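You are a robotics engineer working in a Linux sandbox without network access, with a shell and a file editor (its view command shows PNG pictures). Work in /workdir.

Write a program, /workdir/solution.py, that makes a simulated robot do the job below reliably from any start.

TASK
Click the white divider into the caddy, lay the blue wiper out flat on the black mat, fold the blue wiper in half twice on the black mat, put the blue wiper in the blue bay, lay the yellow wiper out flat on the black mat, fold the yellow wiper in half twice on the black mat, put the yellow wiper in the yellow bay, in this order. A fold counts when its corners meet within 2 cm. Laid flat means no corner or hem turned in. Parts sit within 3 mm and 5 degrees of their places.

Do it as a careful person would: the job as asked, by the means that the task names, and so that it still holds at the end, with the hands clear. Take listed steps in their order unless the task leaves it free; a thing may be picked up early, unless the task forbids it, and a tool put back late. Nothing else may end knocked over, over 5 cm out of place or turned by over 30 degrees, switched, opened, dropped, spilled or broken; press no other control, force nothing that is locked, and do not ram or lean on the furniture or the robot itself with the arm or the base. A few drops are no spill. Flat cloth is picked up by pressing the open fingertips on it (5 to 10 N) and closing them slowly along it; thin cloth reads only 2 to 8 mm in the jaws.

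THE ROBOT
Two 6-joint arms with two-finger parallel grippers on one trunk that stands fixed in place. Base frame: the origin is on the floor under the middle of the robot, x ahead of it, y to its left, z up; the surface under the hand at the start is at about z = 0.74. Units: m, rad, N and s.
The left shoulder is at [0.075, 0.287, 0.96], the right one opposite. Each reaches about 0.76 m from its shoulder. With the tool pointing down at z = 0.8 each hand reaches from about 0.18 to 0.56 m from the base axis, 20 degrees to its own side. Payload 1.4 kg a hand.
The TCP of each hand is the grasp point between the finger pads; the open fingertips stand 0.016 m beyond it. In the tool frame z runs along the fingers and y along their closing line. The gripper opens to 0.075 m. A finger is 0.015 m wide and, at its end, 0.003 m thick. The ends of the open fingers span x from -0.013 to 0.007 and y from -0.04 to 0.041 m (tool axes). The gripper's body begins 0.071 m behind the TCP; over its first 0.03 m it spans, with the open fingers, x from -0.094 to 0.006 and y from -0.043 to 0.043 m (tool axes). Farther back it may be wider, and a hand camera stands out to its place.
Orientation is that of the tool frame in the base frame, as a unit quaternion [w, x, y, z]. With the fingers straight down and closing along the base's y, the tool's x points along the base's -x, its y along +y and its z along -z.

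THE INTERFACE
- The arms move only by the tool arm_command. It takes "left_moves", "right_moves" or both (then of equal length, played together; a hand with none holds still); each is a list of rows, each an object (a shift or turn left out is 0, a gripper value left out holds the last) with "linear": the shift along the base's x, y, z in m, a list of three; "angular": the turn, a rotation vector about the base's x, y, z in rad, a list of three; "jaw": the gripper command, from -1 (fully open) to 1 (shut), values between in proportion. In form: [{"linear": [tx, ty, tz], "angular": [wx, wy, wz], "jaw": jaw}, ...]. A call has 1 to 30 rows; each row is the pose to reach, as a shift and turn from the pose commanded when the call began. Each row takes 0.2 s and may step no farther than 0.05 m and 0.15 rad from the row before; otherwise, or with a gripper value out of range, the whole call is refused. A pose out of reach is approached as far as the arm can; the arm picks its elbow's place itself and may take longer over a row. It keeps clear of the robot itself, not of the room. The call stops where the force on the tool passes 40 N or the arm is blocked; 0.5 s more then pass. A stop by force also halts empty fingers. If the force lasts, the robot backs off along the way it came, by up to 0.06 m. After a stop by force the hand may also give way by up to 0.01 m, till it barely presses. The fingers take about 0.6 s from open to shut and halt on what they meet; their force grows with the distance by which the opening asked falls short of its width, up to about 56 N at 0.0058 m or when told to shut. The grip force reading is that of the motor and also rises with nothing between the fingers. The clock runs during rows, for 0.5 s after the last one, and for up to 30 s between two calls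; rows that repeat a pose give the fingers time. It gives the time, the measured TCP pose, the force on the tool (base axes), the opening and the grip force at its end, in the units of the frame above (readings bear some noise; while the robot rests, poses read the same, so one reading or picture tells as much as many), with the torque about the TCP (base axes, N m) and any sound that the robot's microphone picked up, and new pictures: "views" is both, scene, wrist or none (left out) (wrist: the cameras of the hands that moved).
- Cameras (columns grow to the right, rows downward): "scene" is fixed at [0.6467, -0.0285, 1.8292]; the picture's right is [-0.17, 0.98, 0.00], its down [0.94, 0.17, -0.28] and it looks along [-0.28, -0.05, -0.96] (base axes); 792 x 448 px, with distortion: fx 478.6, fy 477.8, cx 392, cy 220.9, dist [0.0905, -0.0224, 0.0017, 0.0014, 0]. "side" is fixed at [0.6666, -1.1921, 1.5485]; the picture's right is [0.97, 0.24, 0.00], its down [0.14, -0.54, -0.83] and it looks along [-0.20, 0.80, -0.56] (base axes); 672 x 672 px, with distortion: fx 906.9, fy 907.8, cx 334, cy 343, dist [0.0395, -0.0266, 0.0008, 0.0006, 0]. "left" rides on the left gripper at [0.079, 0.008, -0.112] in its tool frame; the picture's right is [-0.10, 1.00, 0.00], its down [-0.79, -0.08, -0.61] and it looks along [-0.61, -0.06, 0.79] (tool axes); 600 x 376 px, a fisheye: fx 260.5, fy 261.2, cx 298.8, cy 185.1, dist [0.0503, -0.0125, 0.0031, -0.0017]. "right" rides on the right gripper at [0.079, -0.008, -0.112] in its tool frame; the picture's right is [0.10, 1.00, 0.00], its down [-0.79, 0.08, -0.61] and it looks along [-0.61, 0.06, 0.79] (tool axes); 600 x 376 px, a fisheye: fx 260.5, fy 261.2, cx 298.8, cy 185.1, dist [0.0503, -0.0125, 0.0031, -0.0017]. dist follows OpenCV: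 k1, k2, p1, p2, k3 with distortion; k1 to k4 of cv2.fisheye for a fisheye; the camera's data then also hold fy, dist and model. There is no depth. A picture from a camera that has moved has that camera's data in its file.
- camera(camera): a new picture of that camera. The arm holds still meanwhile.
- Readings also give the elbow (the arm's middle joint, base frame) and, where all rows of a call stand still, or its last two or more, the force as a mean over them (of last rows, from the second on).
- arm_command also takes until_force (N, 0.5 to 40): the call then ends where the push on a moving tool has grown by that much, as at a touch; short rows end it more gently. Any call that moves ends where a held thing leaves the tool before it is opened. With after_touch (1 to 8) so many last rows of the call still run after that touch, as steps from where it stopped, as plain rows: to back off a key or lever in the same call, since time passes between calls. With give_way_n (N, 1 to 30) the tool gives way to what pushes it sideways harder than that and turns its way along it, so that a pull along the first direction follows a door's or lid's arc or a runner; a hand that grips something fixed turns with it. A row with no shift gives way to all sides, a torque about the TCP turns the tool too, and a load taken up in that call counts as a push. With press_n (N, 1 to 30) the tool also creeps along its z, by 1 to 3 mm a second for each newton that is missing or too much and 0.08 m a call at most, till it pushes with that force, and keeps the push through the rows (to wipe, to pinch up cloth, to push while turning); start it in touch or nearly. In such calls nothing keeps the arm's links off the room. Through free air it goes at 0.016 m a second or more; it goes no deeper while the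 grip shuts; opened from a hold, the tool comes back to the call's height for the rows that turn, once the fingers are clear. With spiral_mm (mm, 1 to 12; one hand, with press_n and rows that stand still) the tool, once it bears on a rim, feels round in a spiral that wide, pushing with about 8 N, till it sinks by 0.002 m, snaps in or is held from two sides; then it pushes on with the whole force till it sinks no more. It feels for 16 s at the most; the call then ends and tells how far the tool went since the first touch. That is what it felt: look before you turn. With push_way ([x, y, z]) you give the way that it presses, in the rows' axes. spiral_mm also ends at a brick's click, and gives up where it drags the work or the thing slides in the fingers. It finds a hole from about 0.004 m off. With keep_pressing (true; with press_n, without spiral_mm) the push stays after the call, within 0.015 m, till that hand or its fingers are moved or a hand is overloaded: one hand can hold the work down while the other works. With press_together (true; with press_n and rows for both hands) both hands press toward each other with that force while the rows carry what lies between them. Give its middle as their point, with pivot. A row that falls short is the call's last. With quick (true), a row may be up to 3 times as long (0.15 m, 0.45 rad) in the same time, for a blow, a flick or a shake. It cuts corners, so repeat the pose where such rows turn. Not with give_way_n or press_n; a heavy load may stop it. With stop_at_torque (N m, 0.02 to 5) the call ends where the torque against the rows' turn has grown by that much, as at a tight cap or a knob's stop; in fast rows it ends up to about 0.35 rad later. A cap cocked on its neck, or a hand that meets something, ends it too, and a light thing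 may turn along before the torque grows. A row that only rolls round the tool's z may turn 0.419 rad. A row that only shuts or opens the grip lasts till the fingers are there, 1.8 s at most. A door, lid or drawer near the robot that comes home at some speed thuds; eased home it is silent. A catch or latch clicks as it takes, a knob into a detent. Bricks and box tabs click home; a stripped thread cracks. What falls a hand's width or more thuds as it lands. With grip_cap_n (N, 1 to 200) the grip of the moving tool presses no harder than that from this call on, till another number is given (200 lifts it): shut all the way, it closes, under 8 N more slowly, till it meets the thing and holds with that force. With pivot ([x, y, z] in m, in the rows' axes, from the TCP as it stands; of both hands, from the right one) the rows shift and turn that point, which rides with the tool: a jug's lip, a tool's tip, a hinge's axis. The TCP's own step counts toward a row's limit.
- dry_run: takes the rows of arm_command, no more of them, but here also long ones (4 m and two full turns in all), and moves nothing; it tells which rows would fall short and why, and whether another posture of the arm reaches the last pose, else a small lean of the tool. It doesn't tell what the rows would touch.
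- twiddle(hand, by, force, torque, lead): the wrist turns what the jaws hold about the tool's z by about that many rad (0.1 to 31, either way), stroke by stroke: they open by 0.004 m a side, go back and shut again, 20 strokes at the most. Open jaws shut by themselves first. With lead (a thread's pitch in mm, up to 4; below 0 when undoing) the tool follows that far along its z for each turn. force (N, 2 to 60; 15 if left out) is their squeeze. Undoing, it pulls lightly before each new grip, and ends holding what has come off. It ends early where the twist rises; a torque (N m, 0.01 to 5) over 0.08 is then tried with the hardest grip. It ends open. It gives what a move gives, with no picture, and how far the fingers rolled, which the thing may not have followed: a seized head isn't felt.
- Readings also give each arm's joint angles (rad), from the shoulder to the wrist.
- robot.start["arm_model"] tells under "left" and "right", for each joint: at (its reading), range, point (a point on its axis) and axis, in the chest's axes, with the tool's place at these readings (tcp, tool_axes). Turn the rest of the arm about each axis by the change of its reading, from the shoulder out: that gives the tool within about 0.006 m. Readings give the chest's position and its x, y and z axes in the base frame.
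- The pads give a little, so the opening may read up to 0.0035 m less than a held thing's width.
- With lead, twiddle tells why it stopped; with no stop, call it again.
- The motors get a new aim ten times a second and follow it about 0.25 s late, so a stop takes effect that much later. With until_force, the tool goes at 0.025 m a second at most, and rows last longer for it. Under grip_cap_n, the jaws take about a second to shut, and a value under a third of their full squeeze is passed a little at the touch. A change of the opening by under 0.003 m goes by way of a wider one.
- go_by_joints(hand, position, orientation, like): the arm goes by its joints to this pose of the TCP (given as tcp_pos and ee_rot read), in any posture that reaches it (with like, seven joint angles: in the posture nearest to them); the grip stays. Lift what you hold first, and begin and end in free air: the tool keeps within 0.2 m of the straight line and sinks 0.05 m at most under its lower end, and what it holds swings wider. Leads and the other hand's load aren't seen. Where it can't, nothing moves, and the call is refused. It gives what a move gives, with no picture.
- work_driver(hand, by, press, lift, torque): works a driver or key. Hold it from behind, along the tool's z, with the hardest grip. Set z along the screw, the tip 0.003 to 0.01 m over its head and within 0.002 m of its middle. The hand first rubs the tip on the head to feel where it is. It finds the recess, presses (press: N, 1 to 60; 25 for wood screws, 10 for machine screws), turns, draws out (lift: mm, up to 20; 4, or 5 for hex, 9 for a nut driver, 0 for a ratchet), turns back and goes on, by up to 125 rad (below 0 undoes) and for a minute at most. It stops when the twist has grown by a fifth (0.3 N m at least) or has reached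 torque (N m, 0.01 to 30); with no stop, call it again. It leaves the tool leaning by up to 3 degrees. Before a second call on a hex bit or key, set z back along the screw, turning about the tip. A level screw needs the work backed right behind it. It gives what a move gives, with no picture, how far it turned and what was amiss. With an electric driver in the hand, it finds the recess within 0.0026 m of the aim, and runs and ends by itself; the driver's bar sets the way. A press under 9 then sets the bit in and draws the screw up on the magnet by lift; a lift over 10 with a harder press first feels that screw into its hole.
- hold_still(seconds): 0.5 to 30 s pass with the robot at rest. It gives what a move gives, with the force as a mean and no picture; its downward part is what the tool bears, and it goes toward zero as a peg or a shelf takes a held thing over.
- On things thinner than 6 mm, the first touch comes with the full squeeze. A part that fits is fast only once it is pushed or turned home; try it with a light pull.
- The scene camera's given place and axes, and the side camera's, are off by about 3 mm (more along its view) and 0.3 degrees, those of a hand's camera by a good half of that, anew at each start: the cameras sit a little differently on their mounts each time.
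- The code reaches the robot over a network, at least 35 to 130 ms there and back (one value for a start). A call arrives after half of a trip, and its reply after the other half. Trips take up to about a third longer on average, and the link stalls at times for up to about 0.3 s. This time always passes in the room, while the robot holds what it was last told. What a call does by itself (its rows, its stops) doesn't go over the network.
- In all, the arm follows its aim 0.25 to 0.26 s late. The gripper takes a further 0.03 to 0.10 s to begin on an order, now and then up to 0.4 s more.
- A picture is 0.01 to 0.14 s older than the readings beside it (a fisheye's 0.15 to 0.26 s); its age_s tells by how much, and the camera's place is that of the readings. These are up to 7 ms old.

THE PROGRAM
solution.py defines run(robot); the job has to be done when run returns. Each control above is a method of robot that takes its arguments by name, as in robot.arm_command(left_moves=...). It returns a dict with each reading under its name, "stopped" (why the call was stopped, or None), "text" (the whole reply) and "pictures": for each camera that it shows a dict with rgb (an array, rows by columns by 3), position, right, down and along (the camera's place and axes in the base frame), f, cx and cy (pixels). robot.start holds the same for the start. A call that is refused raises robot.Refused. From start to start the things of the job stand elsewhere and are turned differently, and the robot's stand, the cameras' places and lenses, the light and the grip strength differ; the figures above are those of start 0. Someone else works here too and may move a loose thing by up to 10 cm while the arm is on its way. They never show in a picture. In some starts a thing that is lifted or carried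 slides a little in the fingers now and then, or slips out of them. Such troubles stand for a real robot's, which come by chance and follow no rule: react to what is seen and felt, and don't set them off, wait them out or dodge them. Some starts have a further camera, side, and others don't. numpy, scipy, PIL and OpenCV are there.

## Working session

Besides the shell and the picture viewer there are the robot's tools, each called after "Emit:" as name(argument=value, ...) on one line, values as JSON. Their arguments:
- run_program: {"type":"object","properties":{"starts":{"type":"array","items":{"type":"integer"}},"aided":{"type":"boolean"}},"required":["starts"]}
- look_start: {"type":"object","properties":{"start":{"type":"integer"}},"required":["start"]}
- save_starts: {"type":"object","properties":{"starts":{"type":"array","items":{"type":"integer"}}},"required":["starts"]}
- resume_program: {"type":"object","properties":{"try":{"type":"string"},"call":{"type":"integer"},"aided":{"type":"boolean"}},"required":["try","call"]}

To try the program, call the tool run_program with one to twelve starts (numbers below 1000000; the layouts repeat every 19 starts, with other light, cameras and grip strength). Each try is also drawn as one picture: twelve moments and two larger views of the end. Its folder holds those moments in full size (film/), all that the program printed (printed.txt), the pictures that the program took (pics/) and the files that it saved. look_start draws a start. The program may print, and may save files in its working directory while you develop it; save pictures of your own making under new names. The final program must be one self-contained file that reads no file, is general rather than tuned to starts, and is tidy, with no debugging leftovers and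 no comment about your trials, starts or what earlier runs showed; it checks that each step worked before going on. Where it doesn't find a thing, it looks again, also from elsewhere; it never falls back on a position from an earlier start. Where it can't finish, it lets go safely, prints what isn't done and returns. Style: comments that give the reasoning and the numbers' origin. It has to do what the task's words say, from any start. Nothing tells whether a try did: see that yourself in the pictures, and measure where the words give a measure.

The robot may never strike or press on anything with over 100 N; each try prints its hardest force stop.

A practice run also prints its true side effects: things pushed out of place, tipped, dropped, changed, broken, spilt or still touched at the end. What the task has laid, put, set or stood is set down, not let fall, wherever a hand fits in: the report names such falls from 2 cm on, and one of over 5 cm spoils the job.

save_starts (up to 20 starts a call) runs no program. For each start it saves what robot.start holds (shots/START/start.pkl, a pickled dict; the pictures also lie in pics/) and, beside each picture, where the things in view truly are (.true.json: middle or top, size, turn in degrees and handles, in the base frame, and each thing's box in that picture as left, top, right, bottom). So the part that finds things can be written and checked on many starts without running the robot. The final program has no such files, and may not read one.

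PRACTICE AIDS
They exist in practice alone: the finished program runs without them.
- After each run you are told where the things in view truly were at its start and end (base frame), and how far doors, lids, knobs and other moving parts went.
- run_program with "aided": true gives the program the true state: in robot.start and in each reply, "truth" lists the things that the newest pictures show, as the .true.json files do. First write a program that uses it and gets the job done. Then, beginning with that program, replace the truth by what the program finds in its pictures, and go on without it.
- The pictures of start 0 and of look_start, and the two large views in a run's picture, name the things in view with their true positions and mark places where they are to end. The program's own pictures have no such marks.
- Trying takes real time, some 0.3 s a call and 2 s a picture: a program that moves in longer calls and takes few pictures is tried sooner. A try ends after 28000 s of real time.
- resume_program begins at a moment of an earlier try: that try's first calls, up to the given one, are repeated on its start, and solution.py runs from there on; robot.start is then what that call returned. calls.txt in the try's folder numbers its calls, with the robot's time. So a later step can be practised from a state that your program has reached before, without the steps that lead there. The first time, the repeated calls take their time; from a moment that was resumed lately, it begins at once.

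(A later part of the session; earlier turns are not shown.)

```bash
cd /workdir; cat parts/75_flat.py parts/40_bench.py
```

```text
class LayFlat(Handling):
    """Hang the wiper from the two ends of a hem, draw it out over the mat, and smooth it."""

    RELEASE = 0.028  # let go this high, a held hem has room to uncurl; the rest lies already

    def __init__(self, work, colour):
        super().__init__(work, colour)
        self.place = None
        self.best_share = 0
        self.tried = []  # outward headings of the hems that have been hung to no avail

    def run(self):
        unsmoothed = None
        for _ in range(12):
            outline = self.see()
            # Between the hands, and so far out that they can face each other clear of the trunk.
            self.place = self.on_mat(np.array([0.435, -0.03, MAT_Z]), WIPER_SIDE, WIPER_SIDE)
            quad = Quad(outline)
            slack = WIPER_SIDE - quad.sides.min()
            opened = outline.share > 0.9 and quad.bluntness.max() < 0.024 and quad.waviness < 0.015
            print("TEST quad", round(outline.share, 3), (quad.sides * 1e3).round(), (quad.bluntness * 1e3).round(), round(quad.waviness * 1e3), round(quad.angle))
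            if opened and slack < 0.009 and self.lies_on_mat(quad):
                return
            try:
                # Slack that smoothing doesn't lessen is a pleat or a hem turned in.
                if opened and (unsmoothed is None or slack < unsmoothed - 0.003):
                    unsmoothed = slack
                    self.smooth(quad)
                else:
                    unsmoothed = None
                    self.spread()
            except Trouble as trouble:
                print(f"Laying the {self.colour} wiper flat: {trouble}; trying again.")
                self.put_down()
        raise Trouble("it does not lie flat")

    def spread(self):
        """Hang it from the likeliest hem, or first tow that hem to where both hands reach it."""
        if self.outline.share > self.best_share + 0.08:
            self.best_share, self.tried = self.outline.share, []
        options = []
        for doubt, first, second in self.outline.hems()[:6]:
            held, out = self.hem_grips(first, second), heading(second.tip - first.tip) - 90
            effort = 6 if not held else sum(grip.tilt + 80 - abs(yaw)
                                            for grip, yaw, _ in held.values()) / 70
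            repeats = sum(abs(wrap(out - before)) < 45 for before in self.tried)
            options.append((doubt + effort + 7 * repeats, first, second, held, out))
        _, first, second, held, out = min(need(options or None, "no hem shows"),
                                          key=lambda option: option[0])
        if held:
            turned = self.hang(held) - out
        elif norm(self.outline.middle - self.place) < 0.1 and abs(wrap(out, 180)) > 30:
            turned = self.swivel(-wrap(out, 180))
        else:
            turned = self.tow(first, second)
        self.tried = [before + turned for before in self.tried + [out] * bool(held)]

    def smooth(self, quad):
        """Slide the two corners that lack the most of their proper distance to their places."""
        middle, angle = (quad.middle, quad.angle) if self.lies_on_mat(quad) else (self.place, 0)
        # Only a little oversize: pulled harder on the bias, the weave would shear to a rhombus.
        square = rectangle(at(middle, quad.middle[2]), *[WIPER_SIDE + 0.005] * 2, angle)
        pair = max(([2, 1], [2, 0], [3, 1], [3, 0]), key=lambda pair:
                   norm(np.subtract(*square[pair])) - norm(np.subtract(*quad.corners[pair])))
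        print("TEST smooth", pair)
        self.slide({name: np.array([quad.corners[i], square[i]])
                    + 0.03 * unit(quad.middle - quad.corners[i]) for name, i in zip(HANDS, pair)})

    def corner_grips(self, name, corner, tilts=(10, 20, 30)):
        """The scoops with which a hand can take a corner: over either edge, or over its tip."""
        for skew, bite, aside in ((-45, BITE, -0.016), (0, 0.036, 0), (45, BITE, 0.016)):
            out = corner.inward + 180 + skew
            pin = self.surface(corner.tip - toward(out) * bite + toward(out + 90) * aside)
            if self.bench.ground(pin + toward(out) * (bite + 0.02)) < self.bench.ground(pin):
                continue  # the sweeping finger would catch on the mat's edge
            for yaw, least in itertools.product((wrap(out + 90), wrap(out - 90)), tilts):
                tilt = self.hand[name].least_tilt(pin + toward(out) * 0.033, yaw, least)
                if tilt is not None:
                    yield Scoop(pin, out, yaw, tilt, bite)

    def hem_grips(self, first, second):
        """For each hand (scoop, yaw once spread, distance from its corner along the hem), or None."""
        ends = sorted([(first, first.inward - 45), (second, second.inward + 45)],
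                      key=lambda end: -end[0].tip[1])
        if ends[0][0].tip[1] - ends[1][0].tip[1] < 0.1:
            return None
        options = [[(grip, wrap(grip.yaw - hem - 90 * SIDE[name]),
                     (grip.pin - corner.tip) @ toward(hem))
                    for grip in self.corner_grips(name, corner)
                    if -1 < wrap(grip.yaw - hem) * SIDE[name] < 91]
                   for name, (corner, hem) in zip(HANDS, ends)]
        pairs = [pair for pair in itertools.product(*options)
                 if hands_apart(grip.shut for grip, _, _ in pair)]
        # Hands that face each other hold the cloth in its own plane, so it hangs without pleats.
        best = min(pairs, key=lambda pair: sum(grip.tilt - abs(yaw) for grip, yaw, _ in pair),
                   default=None)
        return best and dict(zip(HANDS, best))

    def hang(self, held):
        grips = {name: grip for name, (grip, _, _) in held.items()}
        left, right = (grips[name].pin for name in HANDS)
        way = toward(0 if np.cross(left - right, self.outline.middle - right)[2] > 0 else 180)
        drop = WIPER_SIDE - 0.02  # what hangs below the fingertips
        end = self.place + way * (drop - WIPER_SIDE / 2)

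        def path(*stations):
            return {name: [self.hand[name].leaning(
                end + toward(90 * SIDE[name]) * (WIPER_SIDE / 2 - used) - way * back + UP * height,
                tool(yaw, 10)) for back, height in stations] for name, (_, yaw, used) in held.items()}

        print("TEST hang", [(round(yaw), round(grip.tilt)) for grip, yaw, _ in held.values()])
        self.scoop(grips)
        self.carry({name: self.hand[name].leaning(grip.pin + 0.05 * UP, grip.shut[1])
                    for name, grip in grips.items()}, speed=0.1)
        above = (end - self.outline.middle) @ way
        self.carry(path((above, 0.15), (above, drop + 0.03), (drop + 0.04, drop + 0.012)), speed=0.1,
                   rest=4)
        DEBUG("hung", self)
        self.carry(path((drop - 0.02, drop - 0.016), (0.03, 0.04), (0, self.RELEASE)), speed=0.08)
        self.let_go(HANDS)
        return heading(way)

    def swivel(self, angle):
        """Turn it where it lies, pressing at the two ends of a line through its middle."""
        outline = self.outline
        inner = outline.view.points[outline.depth > 0.6 * min(outline.depth.max(), 0.04)]
        spots = [inner[norm(inner - outline.middle - side * 0.1 * toward(90 - angle / 2),
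                            axis=1).argmin()] for side in (1, -1)]
        print("TEST swivel", round(angle))
        self.turn(outline.middle, self.place, spots, angle)
        return angle

    def tow(self, first, second):
        """Tow it by one corner, so that the hem trails across the mat between the hands."""
        options, middle = [], self.outline.middle
        goals = TopView.grid(self.place - 0.15, self.place + 0.151, MAT_Z, 0.03).reshape(-1, 3)
        for (corner, other), name in itertools.product(((first, second), (second, first)), HANDS):
            # The middle follows like a trailer, whose angle to the course dies away on a tractrix.
            pull, length = heading(corner.tip - middle), norm(corner.tip - middle) + 0.03
            askew = wrap(heading((goals - corner.tip).T) - pull)
            turns = askew - 2 * np.degrees(np.arctan(np.tan(np.radians(askew / 2)) * np.exp(
                -norm(goals - corner.tip, axis=1) / length)))
            ends = goals - [length * toward(pull + turn) for turn in turns]
            costs = (np.abs(wrap(heading(corner.tip - other.tip) + turns - 90, 180))
                     + 500 * norm(ends - self.place, axis=1) + 2 * np.maximum(np.abs(askew) - 60, 0))
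            for grip in self.corner_grips(name, corner, (10,)):
                for i in np.argsort(costs)[:25]:
                    tilt = self.hand[name].least_tilt(goals[i], grip.yaw + turns[i])
                    if tilt is not None:
                        skew = abs(wrap(grip.out - corner.inward - 180))
                        options.append((costs[i] + grip.tilt + (tilt + skew) / 2, name, grip,
                                        goals[i], turns[i]))
                        break
        _, name, grip, goal, turn = min(need(options or None, "no corner is within reach"),
                                        key=lambda option: option[0])
        print("TEST tow", name, round(grip.yaw), round(grip.tilt), goal[:2], round(turn))
        self.scoop({name: grip})
        self.carry({name: [self.hand[name].pose(mix(grip.pin, goal, share ** 2) + 0.02 * UP,
                                                grip.yaw + share * turn)
                           for share in np.linspace(0, 1, 4)]}, speed=0.1)
        self.let_go([name])
        return turn


# ----------------------------------------------------------------------------------------------
# The rigid things on the bench. Their sizes were measured on the parts themselves.
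# ----------------------------------------------------------------------------------------------

MAT_SIZE, MAT_Z = (0.43, 0.40), TABLE_Z + 0.003
CADDY_SIZE, CADDY_FLOOR_Z, CADDY_RIM_Z = (0.374, 0.184), TABLE_Z + 0.004, TABLE_Z + 0.036
LABEL_SIZE, LABEL_Z, BAY_OFFSET = (0.15, 0.15), TABLE_Z + 0.007, 0.096  # one on each bay's floor
BENCH_LOW, BENCH_HIGH = (0.1, -0.85), (1.0, 0.8)  # a little more than the two arms can reach
PARKED = {name: (np.array([0.11, 0.57 * SIDE[name], 0.93]), tool(65 * SIDE[name]))
          for name in HANDS}  # beside the robot, where no arm hides the bench


def seek(view, score, angles):
    """Place, heading and value of the best match of a pattern of rectangles.

    score(mean) gives the pattern's value at each cell, where mean(image, size, ahead, aside)
    is the image's mean over a rectangle that lies so far from the cell in the pattern's axes.
    """
    def mean(image, size, ahead=0.0, aside=0.0):
        cells = int(np.hypot(abs(ahead) + size[0] / 2, abs(aside) + size[1] / 2) / view.pitch) + 1
        x, y = np.mgrid[-cells:cells + 1, -cells:cells + 1] * view.pitch
        c, s, _ = toward(angle)
        inside = np.minimum(size[0] / 2 - np.abs(c * x + s * y - ahead),
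                            size[1] / 2 - np.abs(c * y - s * x - aside))
        kernel = np.clip(inside / view.pitch + 0.5, 0, 1)
        return cv2.filter2D(image.astype(np.float32), -1, kernel / kernel.sum())

    best = (None, None, -np.inf)
    for angle in angles:
        value = score(mean)
        cell = np.unravel_index(value.argmax(), value.shape)
        if value[cell] > best[2]:
            best = (view.points[cell], float(angle), float(value[cell]))
    return best


def morph(mask, operation, cells):
    disc = cv2.getStructuringElement(cv2.MORPH_ELLIPSE, (2 * cells + 1,) * 2)
    return cv2.morphologyEx(mask.astype(np.uint8), operation, disc) > 0


def fit_level(cam, edges, middle, reaches=(6, 4, 3, 2)):
    """How far edges must be shifted and turned about middle to fit, and how many then do."""
    def cam_of(x):
        return displaced(cam, -np.array([0, 0, x[2], x[0], x[1], 0]), middle + at(x, 0))

    x, _, fitted = fit_edges(cam_of, edge_layers(cam), edges, np.zeros(3),
                             np.diag([0.02, 0.02, 0.1]) ** 2, reaches)
    return at(x, 0), np.degrees(x[2]), fitted


class Bench:
    """Where the table top, the mat and the caddy are."""

    def __init__(self, cam):
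        view = TopView(cam, BENCH_LOW, BENCH_HIGH, MAT_Z, 0.005)
        green = morph(greenish(view.rgb, 0.06) & view.seen, cv2.MORPH_OPEN, 2)
        if green.sum() * view.pitch ** 2 < 0.1:
            raise Trouble("the table top is not in view")
        dark = (view.rgb.max(-1) < 0.65 * np.median(view.rgb[green, 1])) & view.seen
        dark = np.where(coloured(view.rgb), 0.7, dark)  # a wiper may be lying on it
        rim = np.add(MAT_SIZE, 0.1)
        middle, angle, _ = seek(view, lambda mean: mean(dark, MAT_SIZE) + 2 * mean(green, rim)
                                - 2 * mean(green, MAT_SIZE), range(-90, 90, 3))
        shift, turn, fitted = fit_level(cam, self._mat_edges(middle, angle), middle)
        if len(fitted) < 80:  # of about 200 points round the mat
            raise Trouble("the mat is not in view")
        self.mat, self.mat_angle = middle + shift, angle + turn
        self.mat_outline = rectangle(self.mat, *MAT_SIZE, self.mat_angle)
        self.table, table_edges = self._table(cam, view.points, green)
        self.fixed_edges = np.vstack([self._mat_edges(self.mat, self.mat_angle), *table_edges])
        self.caddy = self.caddy_angle = None

    @staticmethod
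    def _mat_edges(middle, angle):
        return edge_points(rectangle(middle, *MAT_SIZE, angle), False, GREEN_EDGE, 0.008)

    @staticmethod
    def _table(cam, points, green):
        """The outline of the table that the robot faces, and those of its sides that show."""
        spans = [values[counts > 0.25 * counts.max()][[0, -1]] for values, counts in
                 ((points[:, 0, 0], green.sum(1)), (points[0, :, 1], green.sum(0)))]
        outline = rectangle(at(np.mean(spans, 1), TABLE_Z), *np.ptp(spans, axis=1), 0)
        edges, sides = edge_points(outline, True, GREEN_EDGE, 0.015), []
        for quarter in range(4):
            side = edges[edges[:, 3:6] @ toward(90 * quarter) > 0.9]
            pivot = side[:, :3].mean(0)
            shift, turn, fitted = fit_level(cam, side, pivot)
            spin = Rotation.from_euler("z", turn, degrees=True)
            side[:, :3] = pivot + shift + spin.apply(side[:, :3] - pivot)
            if len(fitted) >= 20:
                sides.append(side[fitted.min():fitted.max() + 1])
        return outline, sides

    @staticmethod
    def caddy_edges(middle, angle, eye):
        """The caddy's outline and its labels' borders, so far as the walls let eye see them."""
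        middle = at(middle, LABEL_Z)
        walls = edge_points(rectangle(middle, *CADDY_SIZE, angle), False, GREEN_EDGE, 0.008)
        from_outside = ((eye - walls[:, :3]) * walls[:, 3:6]).sum(1) > 0
        walls[:, 2] = np.where(from_outside, TABLE_Z, CADDY_RIM_Z)
        labels = np.vstack([edge_points(rectangle(middle + s * BAY_OFFSET * toward(angle),
                                                  *LABEL_SIZE, angle), True, LABEL_EDGE, 0.005)
                            for s in (1, -1)])
        at_rim = mix(labels[:, :3], eye, (CADDY_RIM_Z - LABEL_Z) / (eye[2] - LABEL_Z))
        in_sight = depth_inside(rectangle(middle, *CADDY_SIZE, angle), at_rim) > 0.007
        return np.vstack([walls, labels[in_sight]])

    def find_caddy(self, cam):
        """The caddy is a frame of dark walls round two labels; it heads to the yellow one."""
        view = TopView(cam, BENCH_LOW, BENCH_HIGH, mix(TABLE_Z, CADDY_RIM_Z, 0.5), 0.005)
        light = np.log(view.rgb.max(-1) + 20)
        light[~view.seen] = np.median(light[view.seen])
        length, width = CADDY_SIZE

        def frame(mean):
            def wall(size, ahead, aside):
                inner, on, outer = (mean(light, size, ahead + d * np.sign(ahead),
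                                         aside + d * np.sign(aside)) for d in (-0.04, -0.004, 0.02))
                return np.clip(np.minimum(inner, outer) - on, 0, 0.5)
            return sum(wall((0.008, 0.12), s * length / 2, 0) + wall((0.3, 0.008), 0, s * width / 2)
                       for s in (1, -1)) / 2

        middle, angle, value = seek(view, frame, range(-90, 90, 3))
        if value < 0.6:  # four plain walls give 1
            raise Trouble("the caddy is not in view")
        middle = at(middle, CADDY_FLOOR_Z)
        shift, turn, _ = fit_level(cam, self.caddy_edges(middle, angle, cam["position"]), middle)
        middle, angle = middle + shift, angle + turn
        warmth = (view.rgb[..., 0] - view.rgb[..., 2]) * np.sign((view.points - middle)
                                                                 @ toward(angle))
        if warmth[depth_inside(rectangle(middle, *CADDY_SIZE, angle), view.points) > 0].sum() < 0:
            angle = wrap(angle + 180)
        self.caddy, self.caddy_angle = middle, angle

    def caddy_outline(self):
        return rectangle(self.caddy, *CADDY_SIZE, self.caddy_angle)

    def bay(self, colour):
        return self.caddy + toward(self.caddy_angle) * BAY_OFFSET * (-1 if colour == "blue" else 1)

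    def ground(self, point):
        return MAT_Z if depth_inside(self.mat_outline, point) > 0 else TABLE_Z

    def caddy_landmarks(self, eye):
        return self.caddy_edges(self.caddy, self.caddy_angle, eye)

    def landmarks(self, eye):
        return np.vstack([self.fixed_edges, self.caddy_landmarks(eye)])


class Workplace:
    """The arms together with what they know of the bench."""

    def __init__(self, robot):
        self.arms = Arms(robot)
        self.bench = Bench(self.overview())
        self.arms.grey_patch = TopView.grid(self.bench.mat - 0.14, self.bench.mat + 0.14, MAT_Z,
                                            0.005)
        cam = self.overview()  # now without its colour cast
        self.bench = Bench(cam)
        self.bench.find_caddy(cam)
        self.arms.landmarks = self.bench.landmarks

    def park(self, names=HANDS, views=None):
        away = {name: PARKED[name] for name in names
                if norm(self.arms.where(name)[0] - PARKED[name][0]) > 0.05}
        if away and not self.arms.travel(away, views=views):
            for name, pose in away.items():
                if not self.arms.travel({name: pose}):
                    self.arms.untangle(name, *pose)

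    def overview(self):
        self.park(views="scene")
        return self.arms.picture("scene")

    def viewpoints(self, name):
        """Pictures in which to seek a thing: the scene camera's, then a hand's from high up."""
        yield self.overview()
        for yaw in (0, -45 * SIDE[name], 30 * SIDE[name]):
            tip = at(self.arms.hand[name].base + 0.3 * toward(yaw), TABLE_Z + 0.2)
            self.arms.travel({name: (tip, tool(yaw))}, gap=OPEN, views="wrist")
            yield self.arms.look(name)
```

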